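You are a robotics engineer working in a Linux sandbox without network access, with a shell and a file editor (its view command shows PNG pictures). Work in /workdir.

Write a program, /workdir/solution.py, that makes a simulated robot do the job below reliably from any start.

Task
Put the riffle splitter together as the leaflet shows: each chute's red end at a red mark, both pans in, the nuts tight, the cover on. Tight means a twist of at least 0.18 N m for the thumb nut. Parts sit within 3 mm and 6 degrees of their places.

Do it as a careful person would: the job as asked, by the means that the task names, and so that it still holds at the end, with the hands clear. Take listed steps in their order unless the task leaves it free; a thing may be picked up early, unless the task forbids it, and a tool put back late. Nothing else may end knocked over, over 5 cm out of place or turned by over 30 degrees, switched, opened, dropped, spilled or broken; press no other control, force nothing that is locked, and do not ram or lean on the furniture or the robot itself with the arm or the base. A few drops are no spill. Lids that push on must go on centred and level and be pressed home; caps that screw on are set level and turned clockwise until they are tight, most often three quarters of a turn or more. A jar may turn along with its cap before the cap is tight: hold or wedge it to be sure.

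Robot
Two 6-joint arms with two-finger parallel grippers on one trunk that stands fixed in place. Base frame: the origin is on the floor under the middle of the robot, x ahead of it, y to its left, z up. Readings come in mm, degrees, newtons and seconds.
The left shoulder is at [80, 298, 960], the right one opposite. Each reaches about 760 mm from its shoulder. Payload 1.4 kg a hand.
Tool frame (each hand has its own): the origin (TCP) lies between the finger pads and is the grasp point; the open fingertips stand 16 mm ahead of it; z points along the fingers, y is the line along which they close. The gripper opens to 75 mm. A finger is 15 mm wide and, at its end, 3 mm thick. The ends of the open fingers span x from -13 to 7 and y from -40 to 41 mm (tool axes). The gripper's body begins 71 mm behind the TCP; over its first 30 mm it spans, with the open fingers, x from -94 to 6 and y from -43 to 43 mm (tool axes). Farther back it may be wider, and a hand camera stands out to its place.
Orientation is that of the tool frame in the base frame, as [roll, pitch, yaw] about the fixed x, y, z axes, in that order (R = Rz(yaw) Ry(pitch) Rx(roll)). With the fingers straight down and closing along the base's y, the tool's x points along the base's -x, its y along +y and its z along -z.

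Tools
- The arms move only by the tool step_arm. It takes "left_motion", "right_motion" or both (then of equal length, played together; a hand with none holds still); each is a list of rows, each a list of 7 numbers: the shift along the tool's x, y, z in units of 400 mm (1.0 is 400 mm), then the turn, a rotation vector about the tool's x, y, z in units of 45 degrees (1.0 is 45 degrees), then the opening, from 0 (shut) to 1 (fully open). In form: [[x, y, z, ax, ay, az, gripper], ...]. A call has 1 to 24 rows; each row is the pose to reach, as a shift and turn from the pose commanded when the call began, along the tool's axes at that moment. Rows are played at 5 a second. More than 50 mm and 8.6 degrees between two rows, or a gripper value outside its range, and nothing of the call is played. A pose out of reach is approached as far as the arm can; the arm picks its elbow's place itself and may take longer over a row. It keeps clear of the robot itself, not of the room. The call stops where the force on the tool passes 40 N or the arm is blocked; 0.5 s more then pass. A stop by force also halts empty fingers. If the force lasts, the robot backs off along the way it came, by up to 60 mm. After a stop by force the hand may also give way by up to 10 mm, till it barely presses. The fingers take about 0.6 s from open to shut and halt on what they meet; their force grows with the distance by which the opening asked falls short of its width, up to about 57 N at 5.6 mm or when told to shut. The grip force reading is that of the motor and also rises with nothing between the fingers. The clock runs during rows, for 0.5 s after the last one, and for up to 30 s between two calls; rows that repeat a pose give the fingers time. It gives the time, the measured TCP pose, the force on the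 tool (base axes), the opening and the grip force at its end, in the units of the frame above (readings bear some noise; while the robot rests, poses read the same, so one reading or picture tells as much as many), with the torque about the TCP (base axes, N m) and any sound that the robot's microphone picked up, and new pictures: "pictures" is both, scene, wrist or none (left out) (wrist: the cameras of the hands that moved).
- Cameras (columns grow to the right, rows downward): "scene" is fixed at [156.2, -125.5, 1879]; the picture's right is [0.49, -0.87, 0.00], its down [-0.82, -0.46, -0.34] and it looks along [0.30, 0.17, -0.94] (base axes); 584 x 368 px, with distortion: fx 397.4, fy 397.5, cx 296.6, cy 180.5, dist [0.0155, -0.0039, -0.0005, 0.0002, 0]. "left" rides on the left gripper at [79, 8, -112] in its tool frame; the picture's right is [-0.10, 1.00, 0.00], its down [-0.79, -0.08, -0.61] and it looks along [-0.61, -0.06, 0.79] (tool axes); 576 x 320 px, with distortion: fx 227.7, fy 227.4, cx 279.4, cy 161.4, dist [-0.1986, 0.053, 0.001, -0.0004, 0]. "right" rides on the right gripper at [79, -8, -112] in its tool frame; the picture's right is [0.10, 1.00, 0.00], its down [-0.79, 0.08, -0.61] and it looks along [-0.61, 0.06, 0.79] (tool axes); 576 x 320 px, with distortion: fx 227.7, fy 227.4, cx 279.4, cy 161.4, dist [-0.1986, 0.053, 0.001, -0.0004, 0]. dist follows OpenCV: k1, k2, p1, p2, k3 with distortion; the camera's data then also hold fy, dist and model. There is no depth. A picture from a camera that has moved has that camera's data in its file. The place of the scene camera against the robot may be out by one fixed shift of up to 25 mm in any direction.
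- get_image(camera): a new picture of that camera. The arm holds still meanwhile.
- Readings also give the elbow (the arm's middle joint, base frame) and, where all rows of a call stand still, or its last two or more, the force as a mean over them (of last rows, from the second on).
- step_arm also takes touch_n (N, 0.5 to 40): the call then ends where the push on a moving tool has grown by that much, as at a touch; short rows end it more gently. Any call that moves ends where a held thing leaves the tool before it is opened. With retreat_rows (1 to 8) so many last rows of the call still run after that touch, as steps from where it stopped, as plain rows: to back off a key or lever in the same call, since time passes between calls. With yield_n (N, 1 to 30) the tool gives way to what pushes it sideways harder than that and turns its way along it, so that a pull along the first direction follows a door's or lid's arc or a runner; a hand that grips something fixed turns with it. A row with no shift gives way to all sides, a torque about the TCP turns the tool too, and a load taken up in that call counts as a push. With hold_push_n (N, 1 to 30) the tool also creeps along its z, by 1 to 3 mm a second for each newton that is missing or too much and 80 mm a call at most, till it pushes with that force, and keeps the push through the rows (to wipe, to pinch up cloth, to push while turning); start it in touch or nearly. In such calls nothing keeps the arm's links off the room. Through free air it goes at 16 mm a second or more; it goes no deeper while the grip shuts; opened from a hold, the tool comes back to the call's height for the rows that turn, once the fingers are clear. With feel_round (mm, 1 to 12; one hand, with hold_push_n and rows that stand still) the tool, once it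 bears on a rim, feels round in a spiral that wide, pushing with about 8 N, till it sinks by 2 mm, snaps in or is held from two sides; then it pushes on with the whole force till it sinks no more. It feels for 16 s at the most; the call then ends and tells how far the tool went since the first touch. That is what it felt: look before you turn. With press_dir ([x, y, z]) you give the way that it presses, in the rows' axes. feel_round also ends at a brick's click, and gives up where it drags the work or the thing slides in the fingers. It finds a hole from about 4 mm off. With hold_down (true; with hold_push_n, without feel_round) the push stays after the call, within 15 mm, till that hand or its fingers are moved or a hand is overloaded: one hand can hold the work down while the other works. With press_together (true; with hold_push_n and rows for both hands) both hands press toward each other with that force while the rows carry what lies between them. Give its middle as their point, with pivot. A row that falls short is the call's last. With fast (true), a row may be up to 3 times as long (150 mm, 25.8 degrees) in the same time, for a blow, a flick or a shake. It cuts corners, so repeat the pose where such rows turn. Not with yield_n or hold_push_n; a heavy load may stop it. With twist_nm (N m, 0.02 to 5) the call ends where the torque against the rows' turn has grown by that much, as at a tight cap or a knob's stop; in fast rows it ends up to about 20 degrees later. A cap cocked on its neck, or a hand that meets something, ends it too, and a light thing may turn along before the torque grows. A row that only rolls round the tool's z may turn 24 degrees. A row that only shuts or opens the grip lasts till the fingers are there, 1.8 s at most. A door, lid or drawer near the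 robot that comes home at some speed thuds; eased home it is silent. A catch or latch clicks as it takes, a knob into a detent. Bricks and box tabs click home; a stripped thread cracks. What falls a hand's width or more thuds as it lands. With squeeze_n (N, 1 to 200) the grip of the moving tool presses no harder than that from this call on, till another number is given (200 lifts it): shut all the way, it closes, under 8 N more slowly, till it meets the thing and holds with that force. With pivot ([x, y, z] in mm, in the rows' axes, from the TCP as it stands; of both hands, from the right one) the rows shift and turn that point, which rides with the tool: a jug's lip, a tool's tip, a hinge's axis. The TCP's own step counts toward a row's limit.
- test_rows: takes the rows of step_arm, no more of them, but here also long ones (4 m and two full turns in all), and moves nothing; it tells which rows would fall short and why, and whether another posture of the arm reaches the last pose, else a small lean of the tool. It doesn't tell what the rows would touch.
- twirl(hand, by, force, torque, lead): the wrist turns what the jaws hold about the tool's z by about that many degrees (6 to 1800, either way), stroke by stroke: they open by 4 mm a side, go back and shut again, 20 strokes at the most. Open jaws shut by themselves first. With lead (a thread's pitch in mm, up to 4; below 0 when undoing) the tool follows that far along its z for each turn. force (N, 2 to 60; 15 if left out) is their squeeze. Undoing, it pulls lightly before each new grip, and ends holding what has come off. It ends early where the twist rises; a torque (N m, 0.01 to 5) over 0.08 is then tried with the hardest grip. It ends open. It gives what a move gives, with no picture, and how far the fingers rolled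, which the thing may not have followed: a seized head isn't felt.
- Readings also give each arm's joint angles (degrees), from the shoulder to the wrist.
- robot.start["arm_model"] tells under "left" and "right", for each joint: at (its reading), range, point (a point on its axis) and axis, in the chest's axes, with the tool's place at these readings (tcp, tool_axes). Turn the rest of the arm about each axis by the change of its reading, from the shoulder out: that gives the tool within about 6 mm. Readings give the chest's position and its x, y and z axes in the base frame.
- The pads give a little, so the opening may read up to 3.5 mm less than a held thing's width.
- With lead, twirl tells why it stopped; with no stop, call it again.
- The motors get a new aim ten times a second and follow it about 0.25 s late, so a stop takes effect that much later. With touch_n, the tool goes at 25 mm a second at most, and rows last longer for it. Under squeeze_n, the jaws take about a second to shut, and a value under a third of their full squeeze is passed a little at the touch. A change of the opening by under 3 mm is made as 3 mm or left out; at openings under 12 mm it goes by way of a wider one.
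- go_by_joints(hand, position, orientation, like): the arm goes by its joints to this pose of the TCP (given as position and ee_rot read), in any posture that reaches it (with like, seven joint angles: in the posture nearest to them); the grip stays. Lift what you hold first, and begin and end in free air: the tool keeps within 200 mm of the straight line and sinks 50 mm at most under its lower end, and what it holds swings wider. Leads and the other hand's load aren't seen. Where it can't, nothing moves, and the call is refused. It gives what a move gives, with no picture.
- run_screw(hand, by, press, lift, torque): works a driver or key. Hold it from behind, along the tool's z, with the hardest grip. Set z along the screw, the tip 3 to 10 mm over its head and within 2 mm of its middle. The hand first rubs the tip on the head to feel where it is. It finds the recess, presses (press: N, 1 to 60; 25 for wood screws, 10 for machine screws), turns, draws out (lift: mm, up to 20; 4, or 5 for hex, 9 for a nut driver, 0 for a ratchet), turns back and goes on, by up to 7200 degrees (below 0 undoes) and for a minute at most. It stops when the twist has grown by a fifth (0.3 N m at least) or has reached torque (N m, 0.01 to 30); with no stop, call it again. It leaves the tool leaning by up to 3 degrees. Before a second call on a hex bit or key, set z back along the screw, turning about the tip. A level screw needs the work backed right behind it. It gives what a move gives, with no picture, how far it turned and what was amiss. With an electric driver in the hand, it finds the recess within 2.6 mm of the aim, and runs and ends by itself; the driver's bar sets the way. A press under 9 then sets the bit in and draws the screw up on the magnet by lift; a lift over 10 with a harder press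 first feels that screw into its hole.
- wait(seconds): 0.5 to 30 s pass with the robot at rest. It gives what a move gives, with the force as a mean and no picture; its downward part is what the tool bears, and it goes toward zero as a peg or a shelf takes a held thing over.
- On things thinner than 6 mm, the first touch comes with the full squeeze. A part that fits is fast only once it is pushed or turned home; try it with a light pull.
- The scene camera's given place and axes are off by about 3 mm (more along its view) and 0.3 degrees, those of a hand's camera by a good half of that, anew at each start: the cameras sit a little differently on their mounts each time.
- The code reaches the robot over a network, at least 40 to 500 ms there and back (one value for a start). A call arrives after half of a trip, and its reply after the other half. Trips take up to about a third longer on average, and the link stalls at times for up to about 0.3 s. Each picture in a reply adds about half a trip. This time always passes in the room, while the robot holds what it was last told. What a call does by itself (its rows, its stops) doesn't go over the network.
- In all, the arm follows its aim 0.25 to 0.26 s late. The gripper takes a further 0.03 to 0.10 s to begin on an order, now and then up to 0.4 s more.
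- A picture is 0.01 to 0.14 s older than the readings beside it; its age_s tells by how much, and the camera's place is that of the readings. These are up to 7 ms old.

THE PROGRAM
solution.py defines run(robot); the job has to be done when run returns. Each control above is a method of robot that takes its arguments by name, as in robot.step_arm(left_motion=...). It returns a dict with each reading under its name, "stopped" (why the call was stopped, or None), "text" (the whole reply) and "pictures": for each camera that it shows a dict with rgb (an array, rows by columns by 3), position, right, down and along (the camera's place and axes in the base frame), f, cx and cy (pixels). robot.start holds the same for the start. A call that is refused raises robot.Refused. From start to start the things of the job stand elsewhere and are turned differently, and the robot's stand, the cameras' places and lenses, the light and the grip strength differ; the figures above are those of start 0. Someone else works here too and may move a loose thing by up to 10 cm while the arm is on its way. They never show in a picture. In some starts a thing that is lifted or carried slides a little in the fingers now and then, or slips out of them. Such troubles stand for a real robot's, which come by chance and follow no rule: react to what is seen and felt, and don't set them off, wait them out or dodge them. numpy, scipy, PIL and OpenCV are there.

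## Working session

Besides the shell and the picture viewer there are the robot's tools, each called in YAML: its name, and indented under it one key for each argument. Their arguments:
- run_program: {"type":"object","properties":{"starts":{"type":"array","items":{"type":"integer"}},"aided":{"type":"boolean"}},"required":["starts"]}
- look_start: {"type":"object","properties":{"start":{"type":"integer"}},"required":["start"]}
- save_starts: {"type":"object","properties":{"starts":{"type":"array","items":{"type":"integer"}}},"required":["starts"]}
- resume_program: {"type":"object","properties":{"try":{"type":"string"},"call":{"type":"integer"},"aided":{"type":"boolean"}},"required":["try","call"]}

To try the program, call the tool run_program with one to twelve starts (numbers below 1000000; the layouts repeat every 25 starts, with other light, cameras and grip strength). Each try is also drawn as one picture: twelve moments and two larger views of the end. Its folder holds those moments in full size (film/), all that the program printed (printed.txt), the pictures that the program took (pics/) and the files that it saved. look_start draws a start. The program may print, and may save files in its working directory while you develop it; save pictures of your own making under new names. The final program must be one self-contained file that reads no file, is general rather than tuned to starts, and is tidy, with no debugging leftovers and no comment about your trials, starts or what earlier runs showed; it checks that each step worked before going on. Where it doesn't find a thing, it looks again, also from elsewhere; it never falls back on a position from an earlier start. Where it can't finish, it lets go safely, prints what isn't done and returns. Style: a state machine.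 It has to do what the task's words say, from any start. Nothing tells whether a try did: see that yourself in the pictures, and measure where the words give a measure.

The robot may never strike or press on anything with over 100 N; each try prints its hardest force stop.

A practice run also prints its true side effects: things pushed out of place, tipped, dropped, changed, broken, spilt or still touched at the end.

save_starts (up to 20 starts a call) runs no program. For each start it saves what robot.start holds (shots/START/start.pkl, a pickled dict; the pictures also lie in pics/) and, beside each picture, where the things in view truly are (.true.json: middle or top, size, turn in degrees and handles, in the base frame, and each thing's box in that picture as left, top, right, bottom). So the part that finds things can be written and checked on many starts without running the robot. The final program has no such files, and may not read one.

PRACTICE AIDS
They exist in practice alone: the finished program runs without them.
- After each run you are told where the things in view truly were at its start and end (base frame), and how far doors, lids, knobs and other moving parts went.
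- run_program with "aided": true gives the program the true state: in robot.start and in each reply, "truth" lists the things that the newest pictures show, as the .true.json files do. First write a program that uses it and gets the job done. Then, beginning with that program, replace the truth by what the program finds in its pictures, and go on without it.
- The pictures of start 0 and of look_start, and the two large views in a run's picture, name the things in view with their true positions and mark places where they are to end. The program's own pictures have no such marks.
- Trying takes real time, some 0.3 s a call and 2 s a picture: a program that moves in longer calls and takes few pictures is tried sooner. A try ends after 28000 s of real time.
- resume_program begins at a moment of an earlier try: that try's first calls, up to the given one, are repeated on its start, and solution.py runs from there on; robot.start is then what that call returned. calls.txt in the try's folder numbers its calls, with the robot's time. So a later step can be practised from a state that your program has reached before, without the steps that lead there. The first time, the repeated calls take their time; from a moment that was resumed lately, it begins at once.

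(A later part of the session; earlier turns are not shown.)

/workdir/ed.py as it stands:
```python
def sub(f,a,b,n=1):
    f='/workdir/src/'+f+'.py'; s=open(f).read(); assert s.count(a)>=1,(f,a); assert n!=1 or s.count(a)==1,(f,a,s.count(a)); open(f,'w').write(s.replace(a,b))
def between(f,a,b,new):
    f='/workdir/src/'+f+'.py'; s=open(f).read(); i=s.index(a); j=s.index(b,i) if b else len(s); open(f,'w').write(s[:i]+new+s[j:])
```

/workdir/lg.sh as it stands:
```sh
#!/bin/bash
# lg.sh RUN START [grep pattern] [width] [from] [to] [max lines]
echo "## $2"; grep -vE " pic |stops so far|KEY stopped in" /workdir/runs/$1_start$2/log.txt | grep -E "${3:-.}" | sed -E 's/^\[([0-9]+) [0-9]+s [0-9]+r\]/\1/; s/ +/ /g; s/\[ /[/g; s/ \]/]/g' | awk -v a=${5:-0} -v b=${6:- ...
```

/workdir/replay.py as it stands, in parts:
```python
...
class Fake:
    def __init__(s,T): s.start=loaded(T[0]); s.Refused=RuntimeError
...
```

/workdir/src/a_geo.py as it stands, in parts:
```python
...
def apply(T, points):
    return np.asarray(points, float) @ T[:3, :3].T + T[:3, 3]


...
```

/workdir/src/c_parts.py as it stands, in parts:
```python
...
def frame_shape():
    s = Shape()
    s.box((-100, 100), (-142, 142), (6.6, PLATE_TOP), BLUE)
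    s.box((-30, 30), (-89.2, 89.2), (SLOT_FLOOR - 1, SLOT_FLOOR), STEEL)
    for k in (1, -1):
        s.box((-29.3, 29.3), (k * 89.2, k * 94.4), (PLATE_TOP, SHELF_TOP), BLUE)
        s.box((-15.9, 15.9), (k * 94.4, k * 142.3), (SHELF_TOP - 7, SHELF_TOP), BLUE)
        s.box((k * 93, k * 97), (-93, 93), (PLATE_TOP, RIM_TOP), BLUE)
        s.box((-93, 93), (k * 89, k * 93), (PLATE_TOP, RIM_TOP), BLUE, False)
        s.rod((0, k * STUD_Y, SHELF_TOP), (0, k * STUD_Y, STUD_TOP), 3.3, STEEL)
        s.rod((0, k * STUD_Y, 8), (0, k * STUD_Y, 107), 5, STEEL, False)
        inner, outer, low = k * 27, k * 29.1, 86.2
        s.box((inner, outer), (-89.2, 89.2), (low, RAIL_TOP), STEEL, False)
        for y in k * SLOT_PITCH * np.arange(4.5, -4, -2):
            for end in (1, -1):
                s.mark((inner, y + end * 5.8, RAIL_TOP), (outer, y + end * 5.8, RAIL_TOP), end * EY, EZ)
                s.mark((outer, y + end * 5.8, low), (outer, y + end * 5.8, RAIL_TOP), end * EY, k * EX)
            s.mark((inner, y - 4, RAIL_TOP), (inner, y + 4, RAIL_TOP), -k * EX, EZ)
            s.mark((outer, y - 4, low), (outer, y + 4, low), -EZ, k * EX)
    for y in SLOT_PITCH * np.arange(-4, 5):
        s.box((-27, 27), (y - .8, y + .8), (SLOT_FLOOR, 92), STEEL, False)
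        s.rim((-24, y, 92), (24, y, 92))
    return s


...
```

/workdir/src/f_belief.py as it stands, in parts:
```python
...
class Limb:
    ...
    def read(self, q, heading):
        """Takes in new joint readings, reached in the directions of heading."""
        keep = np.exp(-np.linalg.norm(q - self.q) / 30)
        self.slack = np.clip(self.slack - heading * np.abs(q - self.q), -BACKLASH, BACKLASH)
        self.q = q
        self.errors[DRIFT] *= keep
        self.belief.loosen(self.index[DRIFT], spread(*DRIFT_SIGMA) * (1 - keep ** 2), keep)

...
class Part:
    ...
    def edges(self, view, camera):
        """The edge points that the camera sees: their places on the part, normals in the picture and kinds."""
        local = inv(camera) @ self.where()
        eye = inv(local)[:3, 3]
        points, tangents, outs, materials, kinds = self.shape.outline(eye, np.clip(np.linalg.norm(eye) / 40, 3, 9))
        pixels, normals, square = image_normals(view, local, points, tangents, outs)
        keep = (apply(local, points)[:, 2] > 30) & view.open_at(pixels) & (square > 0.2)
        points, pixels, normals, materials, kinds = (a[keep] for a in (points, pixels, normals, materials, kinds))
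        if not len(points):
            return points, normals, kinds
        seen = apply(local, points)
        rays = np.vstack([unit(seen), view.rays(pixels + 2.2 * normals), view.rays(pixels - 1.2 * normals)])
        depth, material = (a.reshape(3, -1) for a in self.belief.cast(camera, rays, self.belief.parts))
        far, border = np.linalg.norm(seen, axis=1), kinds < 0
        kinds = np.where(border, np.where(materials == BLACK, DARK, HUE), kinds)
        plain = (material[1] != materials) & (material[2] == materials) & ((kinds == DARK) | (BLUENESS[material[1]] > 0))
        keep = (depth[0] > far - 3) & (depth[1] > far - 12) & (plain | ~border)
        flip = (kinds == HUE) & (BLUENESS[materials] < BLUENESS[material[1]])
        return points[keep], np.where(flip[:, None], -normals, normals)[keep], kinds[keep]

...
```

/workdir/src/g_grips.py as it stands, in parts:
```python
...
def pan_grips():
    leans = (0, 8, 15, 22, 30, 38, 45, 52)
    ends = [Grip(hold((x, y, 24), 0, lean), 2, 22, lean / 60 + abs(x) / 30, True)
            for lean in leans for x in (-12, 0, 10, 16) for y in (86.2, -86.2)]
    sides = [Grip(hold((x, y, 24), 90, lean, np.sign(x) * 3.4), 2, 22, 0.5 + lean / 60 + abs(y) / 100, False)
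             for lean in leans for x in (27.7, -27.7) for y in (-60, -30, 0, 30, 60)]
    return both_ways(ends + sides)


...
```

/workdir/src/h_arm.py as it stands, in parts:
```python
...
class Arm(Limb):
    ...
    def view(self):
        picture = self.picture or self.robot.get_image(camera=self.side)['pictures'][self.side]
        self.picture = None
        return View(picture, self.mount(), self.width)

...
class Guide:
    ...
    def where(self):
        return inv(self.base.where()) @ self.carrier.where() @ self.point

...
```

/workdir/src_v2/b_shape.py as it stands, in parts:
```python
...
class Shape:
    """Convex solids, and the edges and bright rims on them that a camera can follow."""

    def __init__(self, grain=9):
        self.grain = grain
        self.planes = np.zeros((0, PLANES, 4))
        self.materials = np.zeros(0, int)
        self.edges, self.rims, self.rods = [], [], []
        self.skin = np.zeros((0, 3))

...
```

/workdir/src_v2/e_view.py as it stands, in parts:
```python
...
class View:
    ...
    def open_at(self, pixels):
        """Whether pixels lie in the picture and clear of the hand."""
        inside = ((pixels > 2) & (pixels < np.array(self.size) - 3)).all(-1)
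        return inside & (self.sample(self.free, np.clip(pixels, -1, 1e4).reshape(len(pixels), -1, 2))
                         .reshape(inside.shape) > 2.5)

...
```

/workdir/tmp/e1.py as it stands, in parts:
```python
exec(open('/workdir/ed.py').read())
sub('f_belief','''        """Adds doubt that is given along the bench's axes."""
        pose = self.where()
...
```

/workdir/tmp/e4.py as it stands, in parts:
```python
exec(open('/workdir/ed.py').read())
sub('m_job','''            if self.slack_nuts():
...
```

```bash
cd /workdir; cat src/h_arm.py
```

```text
# ---------------------------------------------------------------- moving an arm
# Each joint trails its command by a sag, and by a play against the way it last moved; commands lead by as much.
# Both have a fixed part (degrees) and one that grows with the lever of the hand's weight (degrees per metre).

SAG = np.array([[0, .18, -.35, 0, .03, -.03], [0, .84, -.87, 1.07, 1.4, 0]])
PLAY = np.array([[.28, .17, .39, .58, .59, .61], [0, 2.87, 1.43, 3.32, 7.88, 0]])
ROUGH = np.array([.1, .22, .32, .28, .13, .14])             # degrees by which the lag varies from move to move
STIFFNESS = np.radians([80, 80, 80, 10, 10, 10])            # N m per degree
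HAND_MIDDLE = (-30, 0, -110)
WEIGHT = dict(chute=.75, pan=2.05, hopper=3.2, cover=1.7, nut=.1)       # N
RUB_PRESS, RUB_ROWS = 1.8, 22                               # N, and rows between two checks
JOINT_SETS = [np.array(chosen, bool) for chosen in product((0, 1), repeat=6)][1:]
DETOURS = ((30, 0, 0), (55, 0, 0), (100, 0, 0), (45, 25, 0), (70, 45, 0), (130, 70, 0), (20, 70, 0), (190, 130, 0),
           (25, 0, 70), (25, 0, -70), (40, 30, 120), (40, 30, -120))                  # up, back, to the left
FULL_WIDTH = 75.0


class Trouble(Exception):
    """A step did not work out; the scene has to be looked at again."""


class Stopped(Trouble):
    """The robot ended a move early."""


def read_pose(reply, side):
    T = shift(*reply[side + '_position'])
    T[:3, :3] = Rotation.from_euler('xyz', reply[side + '_ee_rot'], degrees=True).as_matrix()
    return T


def camera_pose(picture):
    T = shift(*picture['position'])
    T[:3, :3] = Rotation.from_matrix(np.array([picture['right'], picture['down'], picture['along']]).T).as_matrix()
    return T


def blend(A, B, share):
    return nudge(A, gap(A, B) * share)


def eased(count):
    """Shares of a way that starts briskly and ends slowly."""
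    t = np.arange(1, count + 1) / count
    return t * (1 + t - t * t) if count > 2 else t


class Arm(Limb):
    def __init__(self, robot, belief, side):
        self.robot, self.side = robot, side
        mount = inv(read_pose(robot.start, side)) @ camera_pose(robot.start['pictures'][side])
        super().__init__(belief, 1 if side == 'left' else -1, mount)
        self.heading, self.trim, self.chance = np.zeros(6), np.zeros(6), np.random.default_rng(0)
        self.take(robot.start)
        self.command, self.opening = self.q.copy(), self.width
        self.parked, self.fixed, self.strained, self.grip = False, False, False, None

    # -- talking to the robot

    def take(self, reply):
        q = joints_for(self.sign, read_pose(reply, self.side))
        listed = np.array(reply[self.side + '_joint angles'], float)[[0, 1, 3, 4, 5, 6]]
        self.read(q if np.abs(q - listed).max() < 1 else listed, self.heading)
        self.width, self.reply = reply[self.side + '_width'], reply
        self.picture = (reply.get('pictures') or {}).get(self.side)

    def view(self):
        picture = self.picture or self.robot.get_image(camera=self.side)['pictures'][self.side]
        self.picture = None
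        return View(picture, self.mount(), self.width)

    def send(self, rows, look=False, **options):
        """Plays rows, each a joint command and an opening; long ones are split."""
        rows = [(np.clip(command, LIMITS[:, 0] + 1, LIMITS[:, 1] - 1), opening) for command, opening in rows]
        while rows:
            back, motion, last = inv(chain(self.sign, self.command)[0]), [], self.command
            while rows and len(motion) < 24:
                command, opening = rows[0]
                step = gap(chain(self.sign, last)[0], chain(self.sign, command)[0])
                count = int(max(np.linalg.norm(step[:3]) / 44, np.linalg.norm(step[3:]) / 7.6)) + 1
                last, rows = last + (command - last) / count, rows[count == 1:]
                T = back @ chain(self.sign, last)[0]
                motion.append(np.r_[T[:3, 3] / 400, rotvec(T) / 45, min(opening / FULL_WIDTH, 1)].tolist())
            if look and not rows:
                options['pictures'] = 'wrist'
            reply = self.robot.step_arm(**{self.side + '_motion': motion}, **options)
            self.command, self.opening = last, opening
            for arm in self.belief.limbs:
                arm.take(reply)
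            if reply['stopped']:
                self.command, self.trim = self.q.copy(), np.zeros(6)
                raise Stopped('the %s arm stopped: %s' % (self.side, reply['stopped']))
            if any('out of reach' in key for key in reply):            # the robot has given up its aim and just holds the arm
                self.command = self.q + self.sag(self.q)
                if np.abs(last - self.q).max() > 9:
                    raise Stopped('the %s arm falls short' % self.side)

    def levers(self, q, point):
        """The lever in metres about each joint of a weight at this point of the tool."""
        tool, axes, points = chain(self.sign, q)
        return np.sum(axes * np.cross(apply(tool, point) - points, EZ), 1) / 1000

    def sag(self, q):
        return SAG[0] + SAG[1] * self.levers(q, HAND_MIDDLE)

    def lag(self, q, heading):
        load, own = self.load(), self.levers(q, HAND_MIDDLE)
        bend = WEIGHT[load.kind] * self.levers(q, apply(load.pose, load.shape.middle)) / STIFFNESS if load else 0
        return self.trim + bend + SAG[0] + SAG[1] * own + heading * (PLAY[0] + PLAY[1] * np.abs(own) + 0.1 * np.abs(bend))

    def finger_rows(self, opening):
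        """Rows that work the fingers alone; before they let go, the arm stops pressing and bearing."""
        if self.opening < 1 and self.width > 0.9 and opening > 0:
            return [(self.q + self.sag(self.q), width) for width in (0, 0, opening)]
        return [(self.command, opening)]

    def fingers(self, opening, **options):
        self.send(self.finger_rows(opening), **options)

    def follow(self, path, opening=None, fingers=None, free=True, press=0.0, **options):
        """Leads the joints through the readings of path, and by press beyond; free says that nothing is touched at its end.

        The fingers go to opening on the way, or to fingers before it.
        """
        lead = [] if fingers is None else self.finger_rows(fingers)
        opening = next(value for value in (fingers, opening, self.opening) if value is not None)
        before, slack = self.q, self.q + self.lag(self.q, 0.8 * self.heading) if self.strained else self.command
        at, command, commands, first = before, slack, [], np.zeros(6)
        for q in path:
            moving = np.abs(q - at) > 0.03
            self.heading = np.where(moving, np.sign(q - at), self.heading)
            first = np.where((first == 0) & moving, self.heading, first) if len(commands) < 3 else first
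            command, at = np.where(moving, q + self.lag(q, self.heading), command), np.where(moving, q, at)
            commands.append(command)
        taut = before + self.lag(before, 0.8 * first)
        taut, self.strained = np.where(first * (taut - slack) > 0, taut, slack), not free
        self.send(lead + [(command + press, opening) for command in [taut] + commands + commands[-1:]], **options)
        self.learn(self.q - before, free)

    def learn(self, moved, free):
        """Takes what a free move fell short as lag, and after a long move partly as an error in the command itself."""
        keep = np.exp(-np.linalg.norm(moved) / 25)
        self.trim = self.trim * keep
        if free:
            miss = self.command - self.q - self.lag(self.q, self.heading)
            miss *= (moved * self.heading > 0.03) | (miss * self.heading > 0)
            error = (1 - keep) * (0.06 * miss + 0.6 * (miss - miss.clip(-1, 1)))
            if np.abs(miss).max() > 1.2: note('  lagged', miss.round(1), round(keep, 1))  # DEV
            self.command = self.command - error
            self.trim += 0.35 * (miss - error).clip(-0.8, 0.8)

    # -- what the hand may meet

    def load(self):
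        return next((part for part in self.belief.parts if part.holder is self), None)

    def gripping(self):
        """Whether the shut fingers are as far apart as the grip is wide."""
        return max(0.9, self.grip.width - 4.5) < self.width < self.grip.width + 2.5

    def pieces(self, pose, width):
        load = self.load()
        return hand_pieces(self.sign, pose, width) + ([(load.shape, pose @ load.pose)] if load else [])

    def obstacles(self, *without):
        others = [piece for arm in self.belief.limbs if arm is not self for piece in arm.pieces(arm.where(), arm.width)]
        parts = [(part.shape, part.where()) for part in self.belief.parts if part not in without and not isinstance(part.holder, Limb)]
        return others + parts + self.belief.walls + self.belief.unknown

    def room(self, poses):
        return joint_room(self.joints(poses))

    # -- long ways

    def leg(self, a, b, pace):
        """Readings from a to b, about pace mm apart."""
        way = gap(self.where(a), self.where(b))
        count = int(max(np.linalg.norm(way[:3]), 5 * np.linalg.norm(way[3:]), 4 * np.abs(b - a).max()) / pace) + 1
        return [a + (b - a) * share for share in eased(count)]

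    def waypoints(self, goal):
        """Readings to choose a way from, and for each the end (0 or 1) that it is a short step from."""
        nodes, ends = [self.q, goal], [-1, -1]
        for end in (0, 1):
            pose = self.where(nodes[end])
            home = unit([*(np.array([60, 300 * self.sign]) - pose[:2, 3]), 0])
            for up, back, aside in DETOURS:
                nodes.append(self.joints(shift(*(home * back + up * EZ + aside * EY)) @ pose))
                ends.append(end)
        for share, rise in self.chance.uniform((0, 20), (1, 200), (70, 2)):
            between = self.where(self.q + (goal - self.q) * share)
            nodes.append(self.joints(nudge(between, self.chance.normal((-rise / 2, 0, rise, 0, 0, 0), (50, 40, 0, 5, 10, 12)))))
            ends.append(-1)
        keep = [i for i, q in enumerate(nodes) if i < 2 or joint_room(q) > 1.5]
        return np.array([nodes[i] for i in keep]), np.array(ends)[keep]

    def route(self, goal, width):
        """Readings along the shortest way to goal that keeps clear of everything."""
        obstacles, width = self.obstacles(), max(width, self.width)

        def room(q, enough):
            return clearance(self.pieces(self.where(q), width), obstacles, enough)

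        def clear(a, b, margin):
            steps = self.leg(a, b, 16)[:-1]
            return all(room(q, margin) >= margin for q in steps[2::4] + steps[::4] + steps[1::2])

        for wanted in (22, 14, 14, 8, 8):
            nodes, ends = self.waypoints(goal)
            rooms = np.array([room(q, wanted) for q in nodes])
            margins = np.full((len(nodes), len(nodes)), float(wanted))
            for end in (0, 1):
                margins[end, ends == end] = margins[ends == end, end] = min(rooms[end], 14) - 3
            if np.abs(goal - self.q).max() < 8:
                margins[0, 1] = min(*rooms[:2], 14) - 3
            costs = np.linalg.norm((nodes[:, None] - nodes) * (7, 6, 5, 4, 3, 3), axis=2) + 40
            costs[np.minimum.outer(rooms, rooms) < margins] = 0
            known = set()
            for _ in range(120):
                onward = dijkstra(costs.T, indices=1, return_predecessors=True)[1]
                if onward[0] < 0:
                    break
                legs = [(0, onward[0])]
                while legs[-1][1] != 1:
                    legs.append((legs[-1][1], onward[legs[-1][1]]))
                for i, j in set(legs) - known:
                    if not clear(nodes[i], nodes[j], margins[i, j]):
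                        costs[i, j] = 0
                        break
                    known.add((i, j))
                else:
                    return [q for i, j in legs for q in self.leg(nodes[i], nodes[j], 36)]
        raise Trouble('no free way for the %s arm' % self.side)

    def viewpoint(self, point, yaw, lean, distance):
        """The free pose that points the fingers at point most nearly in this way."""
        obstacles = self.obstacles()
        options = product(range(-90, 91, 15), range(0, 56, 8), (1, 1.3, 1.7, 2.2))
        for y, l, k in sorted(options, key=lambda o: abs(o[0] - yaw) / 30 + abs(o[1] - lean) / 15 + 2 * o[2]):
            pose = hold(point, y, l) @ shift(z=-k * distance)
            if self.room(pose) > 4 and clearance(self.pieces(pose, self.width), obstacles, 28) >= 28:
                return pose
        raise Trouble('no place for the %s camera' % self.side)

    def travel(self, pose, opening=None, look=False):
        if self.room(pose) < 0:
            raise Trouble("out of the %s arm's reach" % self.side)
        path = self.route(self.joints(pose), opening or 0)
        self.parked = False
        self.follow(path, opening, look=look)

    def park(self):
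        if not self.parked:
            self.travel(hold((250, 420 * self.sign, 250), 0, 0))
            self.parked = True

    # -- short ways

    def glide(self, goal, pace=6, **options):
        """Goes straight to goal, about pace mm a row, or as far as the arm reaches."""
        here = self.where()
        way = gap(here, goal)
        count = int(max(np.linalg.norm(way[:3]), np.linalg.norm(way[3:]) * 4) / pace) + 1
        path = list(takewhile(lambda q: joint_room(q) > 0, (self.joints(blend(here, goal, s)) for s in eased(count))))
        self.follow(path or [self.q], **options)

    def rise(self, height, **options):
        """Goes straight up, drawing back only as far as the reach demands."""
        here = self.where()
        home = unit([*(np.array([60, 300 * self.sign]) - here[:2, 3]), 0])
        goals = [shift(*(home * back + height * EZ)) @ here for back in (0, 3, 6, 10, 15, 25)]
        self.glide(next((goal for goal in goals if self.room(goal) > 1), goals[0]), 8, **options)


class Guide:
    """Steers a pose that rides on the tool, or on the part in it, to goals that are given on another part."""

    def __init__(self, arm, carrier, point, base, tolerance):
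        self.arm, self.carrier, self.point, self.base, self.tolerance = arm, carrier, point, base, np.array(tolerance)

    def where(self):
        return inv(self.base.where()) @ self.carrier.where() @ self.point

    def tool(self, goal):
        return self.base.where() @ goal @ inv(self.carrier.where() @ self.point) @ self.arm.where()

    def miss(self, goal):
        """The way to goal, along the goal's axes."""
        return gap(inv(goal) @ self.where(), SAME)

    def outlook(self, goal, q):
        """The miss that is left at the readings q, and how it shrinks with each joint, both in tolerances."""
        arm, local = self.arm, inv(self.base.where() @ goal)
        pose = local @ arm.where(q) @ inv(arm.where()) @ self.carrier.where() @ self.point
        _, axes, points = chain(arm.sign, q + arm.hidden())
        rates = twists(axes @ local[:3, :3].T, apply(local, points - arm.belief.height * EZ) - pose[:3, 3])
        return gap(pose, SAME) / self.tolerance, rates / self.tolerance[:, None]

    def steer(self, goal, **options):
        """One short step to goal, made with those joints that promise to end nearest to it."""
        def solve(miss, rates, chosen):
            rates = rates * chosen
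            return np.linalg.solve(rates.T @ rates + 0.005 * np.eye(6), rates.T @ miss)

        def cost(miss, step):
            return miss @ miss + np.sum((rates * ROUGH * np.where(step * arm.heading > 0, 0.3, 0.7) * (step != 0)) ** 2)

        arm = self.arm
        wanted, rates = self.outlook(goal, arm.q)
        steps = sorted((solve(wanted, rates, chosen) for chosen in JOINT_SETS), key=lambda step: cost(wanted - rates @ step, step))
        steps = [step + solve(*self.outlook(goal, arm.q + step), step != 0) for step in steps[:6]] + steps
        steps = list(islice((step for step in steps if joint_room(arm.q + step) > 0), 6)) or [np.zeros(6)]
        best = min(steps, key=lambda step: cost(self.outlook(goal, arm.q + step)[0], step))
        arm.follow(arm.leg(arm.q, arm.q + best, 2.5), **options)

    def height(self):
        return self.where()[2, 3]

    def settle(self, goal, slack, tries=5):
        """Steers until each part of the miss is within slack."""
        for _ in range(tries):
            if np.all(np.abs(self.miss(goal)) < slack):
                break
            self.steer(goal)

    def trace(self, goals, **options):
        """Passes through goals, one a row."""
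        path = [self.arm.joints(self.tool(goal)) for goal in goals]
        self.arm.follow([q for q in path if joint_room(q) > 0] or [self.arm.q], **options)

    def slide(self, goals, **options):
        """Passes through goals in small steps, in touch with something."""
        legs = [(a, b, int(np.linalg.norm(gap(a, b) * (1, 1, 1, 2.5, 1, 2.5)) / 3) + 2) for a, b in zip([self.where(), *goals], goals)]
        self.trace([blend(a, b, share) for a, b, count in legs for share in np.linspace(0, 1, count)[1:]], free=False, **options)

    def rub(self, at, sweep, depth, calls=2):
        """Presses lightly and sweeps over at(slow, fast), as far either way as sweep says, until it is below depth."""
        point = (inv(self.arm.where()) @ self.carrier.where() @ self.point)[:3, 3]
        press = -RUB_PRESS * self.arm.levers(self.arm.q, point) / STIFFNESS
        for angles in np.linspace(0, 2 * np.pi, calls * RUB_ROWS).reshape(calls, -1):
            if self.height() < depth:
                break
            slow, fast = np.arcsin(np.sin(angles)) * 2 / np.pi, np.sin((3 * calls + 0.5) * angles)
            before = self.miss(at(0, 0))  # DEV
            self.trace([at(*offsets) for offsets in np.c_[slow, fast] * sweep], free=False, press=press)
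            note('    rub', sweep, round(fast[-1], 1), before[:3].round(1), self.miss(at(0, 0))[:3].round(1))  # DEV
```

```bash
cd /workdir; cat src/i_plan.py; cat rp.py; cat t53.py | head -60
```

```text
# ---------------------------------------------------------------- choosing the next move
# A seat is a place on the frame; poses are the ways in which a part may lie in it. A move takes a part
# with one arm and grip to a goal: one of a seat's poses, or (with no seat) a place on the bench from
# which it can be taken anew. A pan may be set down short of its seat by along, and is then pushed home.


class Seat:
    def __init__(self, name, kind, poses):
        self.name, self.kind, self.poses = name, kind, poses


Move = namedtuple('Move', 'cost part arm grip seat goal along')
Push = namedtuple('Push', 'cost arm tip place tools')    # the fingertips' leading edge, its goal on the frame, the tool's way
HOVER = 36.0
PAN_BACK, PAN_SHORT = 10.0, 78.0
PUSH_OPENING = 6.0
RELEASE = 14.0        # by which the fingers open to let go of a fitted part


def leaflet_steps(far_first):
    """The seats in the leaflet's order; those of one step may be filled in any order."""
    chutes = [[Seat('chute %d' % (i + 1), 'chute', [flat(0, SLOT_PITCH * (4.5 - i), SLOT_FLOOR, 180 * (i % 2))])
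               for i in range(first, 10, 2)] for first in ((0, 1) if far_first else (1, 0))]
    pans = [Seat(name, 'pan', [flat(k * BAY_X, 0, PLATE_TOP, yaw) for yaw in (0, 180)]) for name, k in (('far pan', 1), ('near pan', -1))]
    nuts = [Seat(name, 'nut', [flat(0, k * STUD_Y, NUT_LOOSE, yaw) for yaw in range(0, 360, 15)])
            for name, k in (('left nut', 1), ('right nut', -1))]
    hopper, cover = (Seat(kind, kind, [flat(0, 0, z, yaw) for yaw in (0, 180)]) for kind, z in (('hopper', SHELF_TOP), ('cover', COVER_SEAT)))
    return [pans[:1], pans[1:], *chutes, [hopper], nuts[:1], nuts[1:], [cover]]


def grip_end(goal, grip):
    """1 if the hand is at the left end of a part that lies at goal on the frame, else -1."""
    return 1 if (goal @ grip.pose)[1, 3] > goal[1, 3] else -1


def pan_slope(along):
    """The slope of a pan with its front in the bay and its bottom on the bay's end rim."""
    return np.degrees((RIM_TOP - PLATE_TOP) / (PAN_END + 89 - along)) if along > 2 else 0.0


def pan_pose(goal, end, x=0.0, rear=0.0, y=0.0, z=0.0, slope=0.0, roll=0.0):
    """A pan off goal: its front x outward, y back and z up; its rear end outward by rear and up by slope; its inner side down by roll."""
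    side, front = np.sign(goal[0, 3]), goal[:3, 3] - end * PAN_END * EY
    yaw = np.degrees(side * end * (x - rear) / (2 * PAN_END))
    return shift(*front) @ shift(side * x, end * y, z) @ rz(yaw) @ rx(end * slope) @ ry(-side * roll) @ shift(*-front) @ goal


def way_in(kind, goal, end, along):
    """Poses on the frame that a part passes on its way to goal; it is let go in the last one."""
    if kind == 'chute':
        return [shift(3, goal[1, 3], 126) @ ry(-10) @ shift(0, -goal[1, 3], -SLOT_FLOOR + 5) @ goal, shift(z=14) @ goal]
    if kind == 'pan':
        back = max(along, PAN_BACK)
        return [pan_pose(goal, end, *station) for station in
                ((10, 10, back, 30, 8), (2, 3, back, 0, 8, 3), (0, 0, along, 0, pan_slope(along)))]
    return [shift(z=HOVER) @ goal, goal]


def strain(room, least):
    """The cost of leaving the joints this little room; infinite below least."""
    return np.where(room < least, np.inf, np.clip(9 - room, 0, None) ** 2 / 18)


def from_above(tools):
    return (tools[..., 2, 2] < -0.55) & (np.abs(tools[..., 2, 1]) < 0.4)


class Planner:
    """Finds the cheapest move that brings a loose part to, or nearer to, one of some seats."""

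    def __init__(self, arms, frame, bench, failures, lenient=False):
        self.arms, self.frame, self.bench, self.failures = arms, frame, bench, failures
        self.belief, self.known = frame.belief, {}
        self.grips = {kind: grips + [arm.grip._replace(pose=inv(arm.load().pose)) for arm in arms if arm.load() and arm.load().kind == kind]
                      for kind, grips in GRIPS.items()}
        self.movable = [part for part in self.belief.parts if lenient and part.holder is None and part is not frame]

    def squeeze(self, arm, tool, opening, part, fingers=True):
        """The cost of how near the hand comes to things other than part; infinite if too near to one that has to stay."""
        key = (arm, (tool * 100).round().astype(int).tobytes(), opening, part)
            pieces = hand_pieces(arm.sign, tool, opening)
            fixed = [(other.shape, other.where()) for other in self.belief.parts if other is not part and other not in self.movable]
            body = clearance(pieces[2:], self.belief.walls + fixed, 16)
            tips = clearance(pieces[:2], self.belief.walls + fixed, 7) if fingers and body > 4 else 7
            self.known[key] = (np.inf if body < 4 or tips < 1.5 else
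                               (16 - body) ** 2 / 50 + (7 - tips) ** 2 / 15 + 3 * len(self.in_the_way(pieces, part)))

    def in_the_way(self, pieces, part):
        return [other for other in self.movable if other is not part and clearance(pieces, [(other.shape, other.where())], 4) < 4]

    def reach_costs(self, arm, poses, grips):
        """Costs, as far as the joints go, of each grip on a part at each of these poses."""
        tools = poses[:, None] @ np.array([grip.pose for grip in grips])
        room = np.minimum(arm.room(tools), arm.room(shift(z=HOVER) @ tools) + 1)
        return strain(room * from_above(tools), 2) + [grip.cost for grip in grips]

    def room_cost(self, arm, part, pose, grip):
        return sum(self.squeeze(arm, shift(z=z) @ pose @ grip.pose, grip.opening, part) / share for z, share in ((0, 1), (HOVER, 3)))

    def takes(self, part):
        """Ways (cost, arm, index of the grip) in which the joints could take a part, cheapest first."""
        grips = GRIPS[part.kind]
        if part.holder in self.arms:
            return [(0.0, part.holder, len(grips))]
        costs = [(cost + self.failures[part, arm, id(grip)] + 0.3 * self.failures[part], arm, i) for arm in self.arms
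                 for i, (grip, cost) in enumerate(zip(grips, self.reach_costs(arm, part.where()[None], grips)[0])) if cost < np.inf]
        return sorted(costs, key=lambda way: way[0])

    def take_cost(self, arm, part, grip):
        return 0.0 if part.holder is arm else self.room_cost(arm, part, part.where(), grip)

    def fits(self, seats):
        """Moves without a part, by arm and index of the grip, in which the joints could fill these seats."""
        kind, found = seats[0].kind, defaultdict(list)
        for seat, along in product(seats, (0.0, PAN_SHORT) if kind == 'pan' else (0.0,)):
            for goal, arm, end in product(seat.poses, self.arms, (1, -1)):
                chosen = [(i, grip) for i, grip in enumerate(self.grips[kind]) if grip.fitting and grip_end(goal, grip) == end]
                if not chosen:
                    continue
                poses = self.frame.where() @ np.array(way_in(kind, goal, end, along))
                costs = strain(arm.room(poses[:, None] @ np.array([grip.pose for _, grip in chosen])).min(0), 3)
                for (i, grip), cost in zip(chosen, costs + along / 50 + 0.3 * self.failures[seat.name]):
                    if cost < np.inf:
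                        found[arm, i].append(Move(cost, None, arm, grip, seat, goal, along))
        return {key: sorted(moves, key=lambda move: move.cost) for key, moves in found.items()}

    def fit_cost(self, move, part):
        end = grip_end(move.goal, move.grip)
        cost = max(self.squeeze(move.arm, self.frame.where() @ pose @ move.grip.pose, move.grip.width + RELEASE, part, part.kind != 'chute')
                   for pose in way_in(part.kind, move.goal, end, move.along)[1:])
        if move.along and cost < np.inf:
            push = self.pushes(part, move.goal, end, move.along)
            cost += push.cost / 4 if push else np.inf
        return cost

    def pushes(self, pan, goal, end, along):
        """The best way to push a pan home, by the outside of its rear wall or the inside of its front wall, or None."""
        key = (pan, goal[0, 3], end, along)
            walls = ([(end * PAN_END, roll, 33) for roll in (30, 40, 50, 60)]
                     + [(end * (5 - PAN_END), roll, 38) for roll in (-10, 0, 10)])
            ways = []
            for arm, yaw, lean, (y, roll, z), x in product(self.arms, range(-30, 31, 10), range(0, 33, 8), walls, (0, 9)):
                tool = hold((0, 0, 0), end * yaw, lean, -end * roll)
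                tips = apply(tool, corners_of((-8, 6.5), (-6, 6), (FINGERTIP,)))
                lead = tips[end * tips[:, 1] < (end * tips[:, 1]).min() + 1].mean(0)
                place = shift(goal[0, 3] + x * np.sign(goal[0, 3]), y, z)
                poses = np.array([self.frame.where() @ place @ shift(*(end * back * EY - lead)) @ tool for back in (-6, 20, along + 12)])
                cost = strain(arm.room(poses).min(), 3) + abs(yaw) / 60 + x / 20
                ways += [Push(cost, arm, inv(tool) @ shift(*lead), place, poses)] * bool(cost < np.inf)
            ways = [way._replace(cost=way.cost + max(self.squeeze(way.arm, pose, PUSH_OPENING, pan) for pose in way.tools)) for way in ways]
            self.known[key] = min((way for way in ways if way.cost < np.inf), key=lambda way: way.cost, default=None)

    def direct(self, parts, fits):
        options = sorted(((cost + move.cost, part, move) for part in parts for cost, arm, i in self.takes(part)
                          for move in fits.get((arm, i), ())), key=lambda option: option[0])
        best = None
        for cost, part, move in options:
            if best and cost > best.cost:
                break
            cost += self.take_cost(move.arm, part, move.grip)
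            cost += self.fit_cost(move, part) if cost < np.inf else 0
            if cost < (best.cost if best else np.inf):
                best = move._replace(cost=cost, part=part)
        return best

    def spots(self, part, others, rest):
        """Poses on the bench, turned like rest but for the yaw, with free room round them; and their costs."""
        x, y = self.bench.half
        places = apply(self.bench.pose, corners_of(np.arange(30 - x, x, 28), np.arange(30 - y, y, 35), (0,)))
        near = np.min([shape.distance(apply(inv(pose), places + 4 * EZ)) for shape, pose in others], axis=0)
        places = places[near > part.shape.high[:2].min() + 16]
        yaws = (0,) if part.kind == 'nut' else range(0, 360, 20)
        poses = np.array([flat(*place, yaw) @ rest for place in places for yaw in yaws])
        corners = corners_of(*zip(part.shape.low, part.shape.high))
        edge = self.bench.inside(corners @ poses[:, :3, :3].transpose(0, 2, 1) + poses[:, None, :3, 3]).min(1)
        way = sum(np.linalg.norm(poses[:, :2, 3] - other.where()[:2, 3], axis=1) for other in (part, self.frame))
        keep = edge > 14
        return poses[keep], (way / 400 + np.clip(45 - edge, 0, None) / 20)[keep]

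    def staged(self, part, fits, keep_out=(), rest=SAME):
        """A move to a place on the bench from which one of fits can take the part; with no fits, from which it can be set upright."""
        grips = self.grips[part.kind]
        others = [*self.belief.walls, *keep_out] + [(other.shape, other.where()) for other in self.belief.parts if other is not part]
        firsts = [(cost + self.take_cost(arm, part, grips[i]), arm, i) for cost, arm, i in self.takes(part)]
        if fits:
            seconds = [(min((move.cost + self.fit_cost(move, part) for move in moves[:8]), default=np.inf), *key)
                       for key, moves in fits.items()]
        else:
            seconds = firsts if rest is SAME else [(0.0, arm, i) for arm in self.arms for i, grip in enumerate(grips)
                                                   if from_above(grip.pose) and from_above(rest @ grip.pose)]
        poses, costs = self.spots(part, others, rest)
        tables = []
        for ways in (firsts, seconds):
            ways = [way for way in ways if way[0] < np.inf]
            if not ways or not len(poses):
                return None
            tables.append((ways, np.hstack([cost + self.reach_costs(arm, poses, grips[i:i + 1]) for cost, arm, i in ways])))
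        costs = costs + sum(table.min(1) for _, table in tables)
        best = None
        for n in np.argsort(costs)[:400]:
            if costs[n] >= (best.cost - 0.5 if best else np.inf):
                break
            room = clearance([(part.shape, shift(z=26) @ poses[n])], [(s, shift(z=26) @ T) for s, T in others], 26)
            if room < 13:
                continue
            chosen = [min(((table[n, k] - table[n].min() + self.room_cost(ways[k][1], part, poses[n], grips[ways[k][2]]), k)
                           for k in np.argsort(table[n])[:8] if table[n, k] < np.inf)) for ways, table in tables]
            cost = costs[n] + (26 - room) / 10 + chosen[0][0] + chosen[1][0]
            if cost < (best.cost if best else np.inf):
                _, arm, i = tables[0][0][chosen[0][1]]
                best = Move(cost, part, arm, grips[i], None, poses[n], 0.0)
        return best

    def put_away(self, part):
        """A move that sets a held part down in a free place, or else where it was taken."""
        return self.staged(part, None) or Move(0.0, part, part.holder, self.grips[part.kind][-1], None, part.source, 0.0)

    def toward_upright(self, part):
        """A move that stands a toppled part up anywhere, or else lays it where that can be done."""
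        rest = max((rest.pose for rest in TOPPLED[part.kind]), key=lambda pose: pose[2, :3] @ part.where()[2, :3])
        return self.staged(part, None) or self.staged(part, None, rest=rest)

    def choose(self, seats, parts):
        fits = self.fits(seats)
        best = self.direct(parts, fits)
        if not fits or best and best.cost < 5:
            return best
        parts = sorted(parts, key=lambda part: min((way[0] for way in self.takes(part)), default=np.inf))
        move = next(filter(None, (self.staged(part, fits) for part in parts)), None)
        return move if move and not (best and best.cost < move.cost + 1.5) else best

    def clearing(self, seats, parts):
        """A move that takes a loose part out of the way of one that brings a part to these seats."""
        lenient = Planner(self.arms, self.frame, self.bench, self.failures, lenient=True)
        move = lenient.choose(seats, parts)
        if not move:
            return None
        poses, end = [move.part.where(), shift(z=HOVER) @ move.part.where()], grip_end(move.goal, move.grip)
        poses += list(self.frame.where() @ way_in(move.part.kind, move.goal, end, move.along)) if move.seat else [move.goal]
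        hand = [piece for pose in poses for piece in hand_pieces(move.arm.sign, pose @ move.grip.pose, move.grip.opening)]
        if move.along:
            push = lenient.pushes(move.part, move.goal, end, move.along)
            hand += [piece for tool in push.tools for piece in hand_pieces(push.arm.sign, tool, PUSH_OPENING)]
        return next(filter(None, (self.staged(part, None, hand) for part in lenient.in_the_way(hand, move.part))), None)

    def next_move(self, seats, spare):
        """The next move toward filling one of seats; an empty spare seat may serve to pass a part from arm to arm."""
        held = [arm.load() for arm in self.arms if arm.load()]
        if held:
            hopeful = held[0].kind == seats[0].kind and self.failures['since the take'] < 3
            return hopeful and self.choose(seats, held) or self.put_away(held[0])
        parts = [part for part in self.belief.parts if part.kind == seats[0].kind and part.seat in (None, *spare)]
        loose = [part for part in parts if not part.seat]
        toppled = (self.toward_upright(part) for part in loose if tilt_of(part.where()) > 45 and TOPPLED[part.kind])
        return (self.choose(seats, parts) or next(filter(None, toppled), None) or self.clearing(seats, parts)
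                or (self.choose(spare, loose) if spare and loose == parts else None))
# offline replay of a run from a saved state; replies come from the tape whatever is asked
import os
os.environ['DEVLOG']='/dev/null'; os.environ['DEVOBS']='/workdir/runs/tmp/obs'
exec(open('/workdir/replay.py').read()); exec(open('/workdir/devlog.py').read())
dump_job=lambda *a:None
class End(Exception): pass
class Taped:
    Refused=KeyError
    def __init__(s,T,n,last): s.T,s.n,s.last_n,s.clock=T,n,last,0; s.start=T[0]
    def nxt(s,**k):
        s.n+=1
        if s.n>s.last_n: raise End
        return loaded(s.T[s.n])
    step_arm=get_image=nxt
def resume(run,name,last):
    T=tape(run); f=glob.glob(f'/workdir/runs/{run}/states/{name}*')[0]
    R=ROB[0]=Taped(T,int(os.path.basename(f)[:4]),last); J=load_job(f,R)
    return J,R,T
def walk(J,T,n0,n1,each):
    """Feeds replies n0+1..n1 to the arms; each(n,arm) is called for those with a picture."""
    for n in range(n0+1,n1+1):
        for arm in J.arms:
            if arm.side+'_position' in T[n]:
                if np.abs(joints_for(arm.sign,read_pose(T[n],arm.side))-arm.q).max()>.01 or arm.side in (T[n].get('pictures') or {}) or abs(T[n][arm.side+'_width']-arm.width)>1:
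                    head(arm,T[n])
                    if arm.picture: each(n,arm)
import sys; LOG=sys.stdout
exec(open('/workdir/rp.py').read())
import copy
full=SHAPES['pan']; rims=copy.copy(full); rims.edges=[]
rows=[]
for st in (100,101,102,104,105,106,107,108,110,114,123,124):
    run=f'021_start{st}'; T=tape(run); fs=sorted(glob.glob(f'runs/{run}/states/*'))
    names=[os.path.basename(f)[:-4] for f in fs]
    k=0
    for i,f in enumerate(fs[:14]):
        if 'TAKE' not in f: continue
        n0=int(names[i][:4]); n1=int(names[i+1][:4])
        R=ROB[0]=Taped(T,n0,0); J=load_job(f,R)
        if any(a.load() for a in J.arms): continue
        def each(n,arm):
            if arm.width<16: return
            view=arm.view()
            for p in J.parts('pan'): p.shape=rims; p.holder is None and p.unsettle(RESTING*9)
            J.belief.observe(view,arm,J.belief.parts,6)
            for p in J.parts('pan'):
                if p.holder is not None or p.match<.8 or p.shown<30: continue
                p.shape=full; cam=arm.camera()[0]; pts,nrm,kinds=p.edges(view,cam); seen=apply(inv(cam)@p.where(),pts); eye=(inv(p.where())@cam)[:3,3]
                off,s=view.find_edges(view.project(seen),np.where((kinds==RIM)[:,None],nrm,-nrm),np.where(kinds==RIM,RIM,DARK),np.full(len(pts),2.5),True); off=-off
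                for q,o,ss,kk,se in zip(pts,off,s,kinds,seen):
                    if kk==RIM: typ='rim'
                    else: typ='low long' if q[2]<1 and abs(q[1])<83 else 'low short' if q[2]<1 else 'vert'
                    rows.append((st,typ,o*np.linalg.norm(se)/228,ss,np.degrees(np.arcsin(unit(eye-q)[2])),np.linalg.norm(se),q[2]))
        walk(J,T,n0,min(n1,n0+5),each)
pickle.dump(rows,open('tmp/panrows.pkl','wb'))
for typ in ('rim','low long','low short','vert'):
    r=np.array([x[2:] for x in rows if x[1]==typ]); g=r[:,1]>.12
    print(typ,len(r),'found',g.mean().round(2),'mm pct',np.percentile(r[g,0],(10,25,50,75,90)),'strength',np.median(r[:,1]).round(2))
    for lo,hi in ((0,25),(25,35),(35,45),(45,90)):
        h=g&(r[:,2]>lo)&(r[:,2]<=hi)
        if h.sum()>5: print('   elev',lo,hi,h.sum(),np.percentile(r[h,0],(25,50,75)))
for st in sorted({x[0] for x in rows}):
    print(st,*[(t,len(r),np.median([a for a,b in r if b>.12] or [99]).round(1),np.median([b for a,b in r]).round(2)) for t in ('low long','vert') for r in [[x[2:4] for x in rows if x[0]==st and x[1]==t]] if r])
```

```bash
cd /workdir; cp -r src src_v3; python - <<'E'
exec(open('/workdir/ed.py').read())
sub('b_shape',"""    def __init__(self, grain=9):
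        self.grain = grain
""","""    def __init__(self, grain=9, foot=-np.inf):
        self.grain, self.foot = grain, foot         # below the height foot, the outline is lost in the part's own shadow
""")
sub('c_parts',"""    s = Shape()
    s.tub((26.5, 85.8), (29.6, PAN_END), (0, 42), 1.2, LOWER)
    s.box((-26.5, 26.5), (-85.8, 85.8), (0, 1), STEEL, False)
""","""    s = Shape(foot=RIM_TOP + 3)
    s.tub((27.5, 86.3), (29.6, PAN_END), (0, 42), 1.2, LOWER)
    s.box((-27.5, 27.5), (-86.3, 86.3), (0, 1), STEEL, False)
""")
sub('f_belief',"""        keep = (apply(local, points)[:, 2] > 30) & view.open_at(pixels) & (square > 0.2)
""","""        keep = (apply(local, points)[:, 2] > 30) & view.open_at(pixels) & (square > 0.2)
        keep &= apply(self.where(), points)[:, 2] > self.shape.foot
""")
sub('g_grips',"np.sign(x) * 3.4","np.sign(x) * 2.8")
sub('g_grips',"for x in (27.7, -27.7)","for x in (28.1, -28.1)")
E
cat replay.py | head -40; ls runs/022_start105/states; ./lg.sh 022 105 "." 150 0 200 100 | tail -75
```

```text
# offline: walks through a run's tape; yields (call number, reply with pictures loaded)
exec(open('/workdir/dev.py').read())
from PIL import Image
def note(*a): print(*[np.round(x,2) if isinstance(x,(np.ndarray,float)) else x for x in a])
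def snap(*a): pass
def tape(run):
    d=glob.glob(f'/workdir/runs/{run}')[0]; f=open(d+'/tape.pkl','rb'); out=[]
    files=sorted(glob.glob(d+'/pics/*.png'),key=lambda p:int(os.path.basename(p).split('_')[0]))
    by=defaultdict(list)
    for p in files: by[os.path.basename(p)[:-4].split('_')[1]].append(p)
    while True:
        try: out.append(pickle.load(f))
        except EOFError: break
    for rep in out:
        for c,p in (rep.get('pictures') or {}).items():
            path=by[c].pop(0) if by[c] else None
            p['path']=path
    return out
def loaded(rep):
    for c,p in (rep.get('pictures') or {}).items():
        if p.get('rgb') is None: p['rgb']=np.array(Image.open(p['path']).convert('RGB'))
    return rep
class Fake:
    def __init__(s,T): s.start=loaded(T[0]); s.Refused=RuntimeError
def head(arm,rep):
    q=joints_for(arm.sign,read_pose(rep,arm.side)); d=q-arm.q
    arm.heading=np.where(np.abs(d)>.1,np.sign(d),arm.heading); arm.take(loaded(rep))
0016_CHOOSE.pkl
0016_TAKE.pkl
0024_FIT.pkl
0034_CHOOSE.pkl
0034_RECOVER.pkl
0034_TAKE.pkl
0040_FIT.pkl
0051_RECOVER.pkl
0053_CHOOSE.pkl
0053_FIT.pkl
0065_RECOVER.pkl
0067_CHOOSE.pkl
0067_FIT.pkl
0084_RECOVER.pkl
0086_CHOOSE.pkl
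0086_SET_DOWN.pkl
0093_CHOOSE.pkl
0093_TAKE.pkl
0100_FIT.pkl
0114_RECOVER.pkl
0116_CHOOSE.pkl
0116_FIT.pkl
0122_PUSH.pkl
0136_RECOVER.pkl
0136_SEARCH.pkl
0142_CHOOSE.pkl
0142_TAKE.pkl
0143_RECOVER.pkl
0144_CHOOSE.pkl
0144_TAKE.pkl
0152_FIT.pkl
0160_CHOOSE.pkl
0160_SEARCH.pkl
0164_CHOOSE.pkl
0164_RECOVER.pkl
0164_SEARCH.pkl
0168_PUSH.pkl
0180_CHOOSE.pkl
0180_RECOVER.pkl
0180_SEARCH.pkl
0184_CHOOSE.pkl
0184_RECOVER.pkl
14 found chute [440. 331. -0.] 100 0
14 found chute [400. 326. 0.] -92 0
14 found chute [409. 206. -0.] -77 0
14 found chute [447. 464. 0.] 176 0
14 found chute [401. 420. -0.] 8 0
14 found chute [555. 456. -0.] 10 0
14 found chute [473. 260. -0.] 81 0
15 try pan [695. 350. 0.] 113 0.58 0.4 [1.14]
15 try pan [610. 302. 0.] 59 0.97 0.4 [1.14]
15 found pan [694. 350. -0.] -4 0
15 found pan [608. 302. 0.] -1 0
16 == CHOOSE
16 dump failed AttributeError("Can't get local object 'run.<locals>.do_choose'")
16 MOVE pan [608. 301. 0.] left to far pan cost 5.5 lean 30 along 78.0
16 == TAKE
16 dump failed AttributeError("Can't get local object 'run.<locals>.do_choose'")
19 lagged [-0. 1.5 -0. 0.5 0.3 0.1] 0.9
20 lagged [-0.2 -0.5 -0.3 1.4 0.2 -0.3] 0.8
23 take [-0.9 -0.6 0.7 0.3 0.5 0.] width 2.6 159 0.45
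24 held [5.3 -0.8 3.5 -0.8 0.5 2.1] 140 0.53
24 TRUE [66.4 290.8 55.] yaw 1.5 tilt 1 | err [-9.5 1.4 4.1] yaw 3.2 tilt 0.3
24 == FIT
24 dump failed AttributeError("Can't get local object 'run.<locals>.do_choose'")
25 held [8.6 0.8 2.2 1.8 0.3 3.1] 67 0.85
25 TRUE [77.2 70. 68.] yaw -3.5 tilt 9 | err [-6. -0.7 2.4] yaw -0.0 tilt 10.6
27 refit pan 34 0.41 35 0.43
27 held [8.5 0.8 2. 2. 0.7 3.2] 34 0.41
27 TRUE [69.9 79.9 51.] yaw -2.5 tilt 7 | err [-5.5 -0.8 3.1] yaw 0.3 tilt 8.8
28 held [8.2 0.9 1.9 2.1 1.1 3.2] 41 0.56
28 TRUE [68.1 73.8 42.] yaw -5.5 tilt 6 | err [-5.8 -0.3 2.] yaw -2.3 tilt 7.9
28 front [1.9 0.2 -3.9 0.1 0.9 2.2] 4.1
29 refit pan 44 0.45 47 0.51
29 held [8. 0.9 1.7 2.1 1.4 3.1] 44 0.45
29 TRUE [71.1 73.9 39.] yaw -2.5 tilt 3 | err [-5.3 -0.4 2.] yaw 0.3 tilt 3.8
29 rear [-5.3 2.4 -7.2 1. 0.7 -0.3] 7.3 18.7
31 == CHECK
32 refit pan 64 0.22 63 0.59
32 refit pan 63 0.59 45 0.4
32 refit pan 63 0.59 41 0.46
32 refit pan 63 0.59 50 0.44
32 refit pan 63 0.59 63 0.62
32 refit pan 63 0.59 37 0.51
32 refit pan 63 0.59 44 0.41
32 refit pan 63 0.59 38 0.53
32 seat far pan [1.8 74.4 19.1 5.2 3.8 1.8] 63 0.59 29.0
32 TRUE [72.1 73.9 37.] yaw -2.5 tilt 0 | err [-7.7 -1.4 10.4] yaw 1.8 tilt 6.4
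33 refit pan 59 0.56 58 0.69
33 refit pan 59 0.56 40 0.5
33 refit pan 59 0.56 44 0.48
33 refit pan 59 0.56 49 0.47
33 refit pan 59 0.56 62 0.63
33 refit pan 59 0.56 38 0.5
33 refit pan 59 0.56 37 0.54
33 refit pan 59 0.56 37 0.57
33 seat far pan [1.5 75.5 18.8 5.6 4. 1.8] 59 0.56 29.4
33 TRUE [72.1 73.9 37.] yaw -2.5 tilt 0 | err [-7.9 -0.4 10.] yaw 1.8 tilt 6.9
34 seat far pan [2. 76.3 17.2 5.4 2.7 1.7] 55 0.84 26.9
34 TRUE [72.1 73.9 37.] yaw -2.5 tilt 0 | err [-7.8 0.5 8.5] yaw 1.7 tilt 6.1
34 seat far pan [2. 76.3 17.2 5.4 2.7 1.7] 55 0.84 26.9
34 TRUE [72.1 73.9 37.] yaw -2.5 tilt 0 | err [-7.8 0.5 8.5] yaw 1.7 tilt 6.1
34 TROUBLE the pan is not in its seat
34 == RECOVER
34 dump failed AttributeError("Can't get local object 'run.<locals>.do_choose'")
34 == CHOOSE
34 dump failed AttributeError("Can't get local object 'run.<locals>.do_choose'")
34 MOVE pan [610. 88. 25.] left to far pan cost 7.4 lean 30 along 78.0
34 == TAKE
34 dump failed AttributeError("Can't get local object 'run.<locals>.do_choose'")
35 lagged [0.4 0.5 -1.6 0.4 0. -0.1] 0.4
39 take [-1.4 1.2 -1.6 -0.1 -0.8 -0.1] width 2.7 49 0.29
40 held [2.5 1.4 -3.4 2.2 -1.3 1.4] 83 0.69
40 TRUE [80.1 75.1 65.] yaw 2.5 tilt 5 | err [-16.1 -1.9 9.7] yaw 4.3 tilt 7.0
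40 == FIT
40 dump failed AttributeError("Can't get local object 'run.<locals>.do_choose'")
41 held [1.8 0.9 -3.9 1.6 -0.7 1.4] 64 0.69
```

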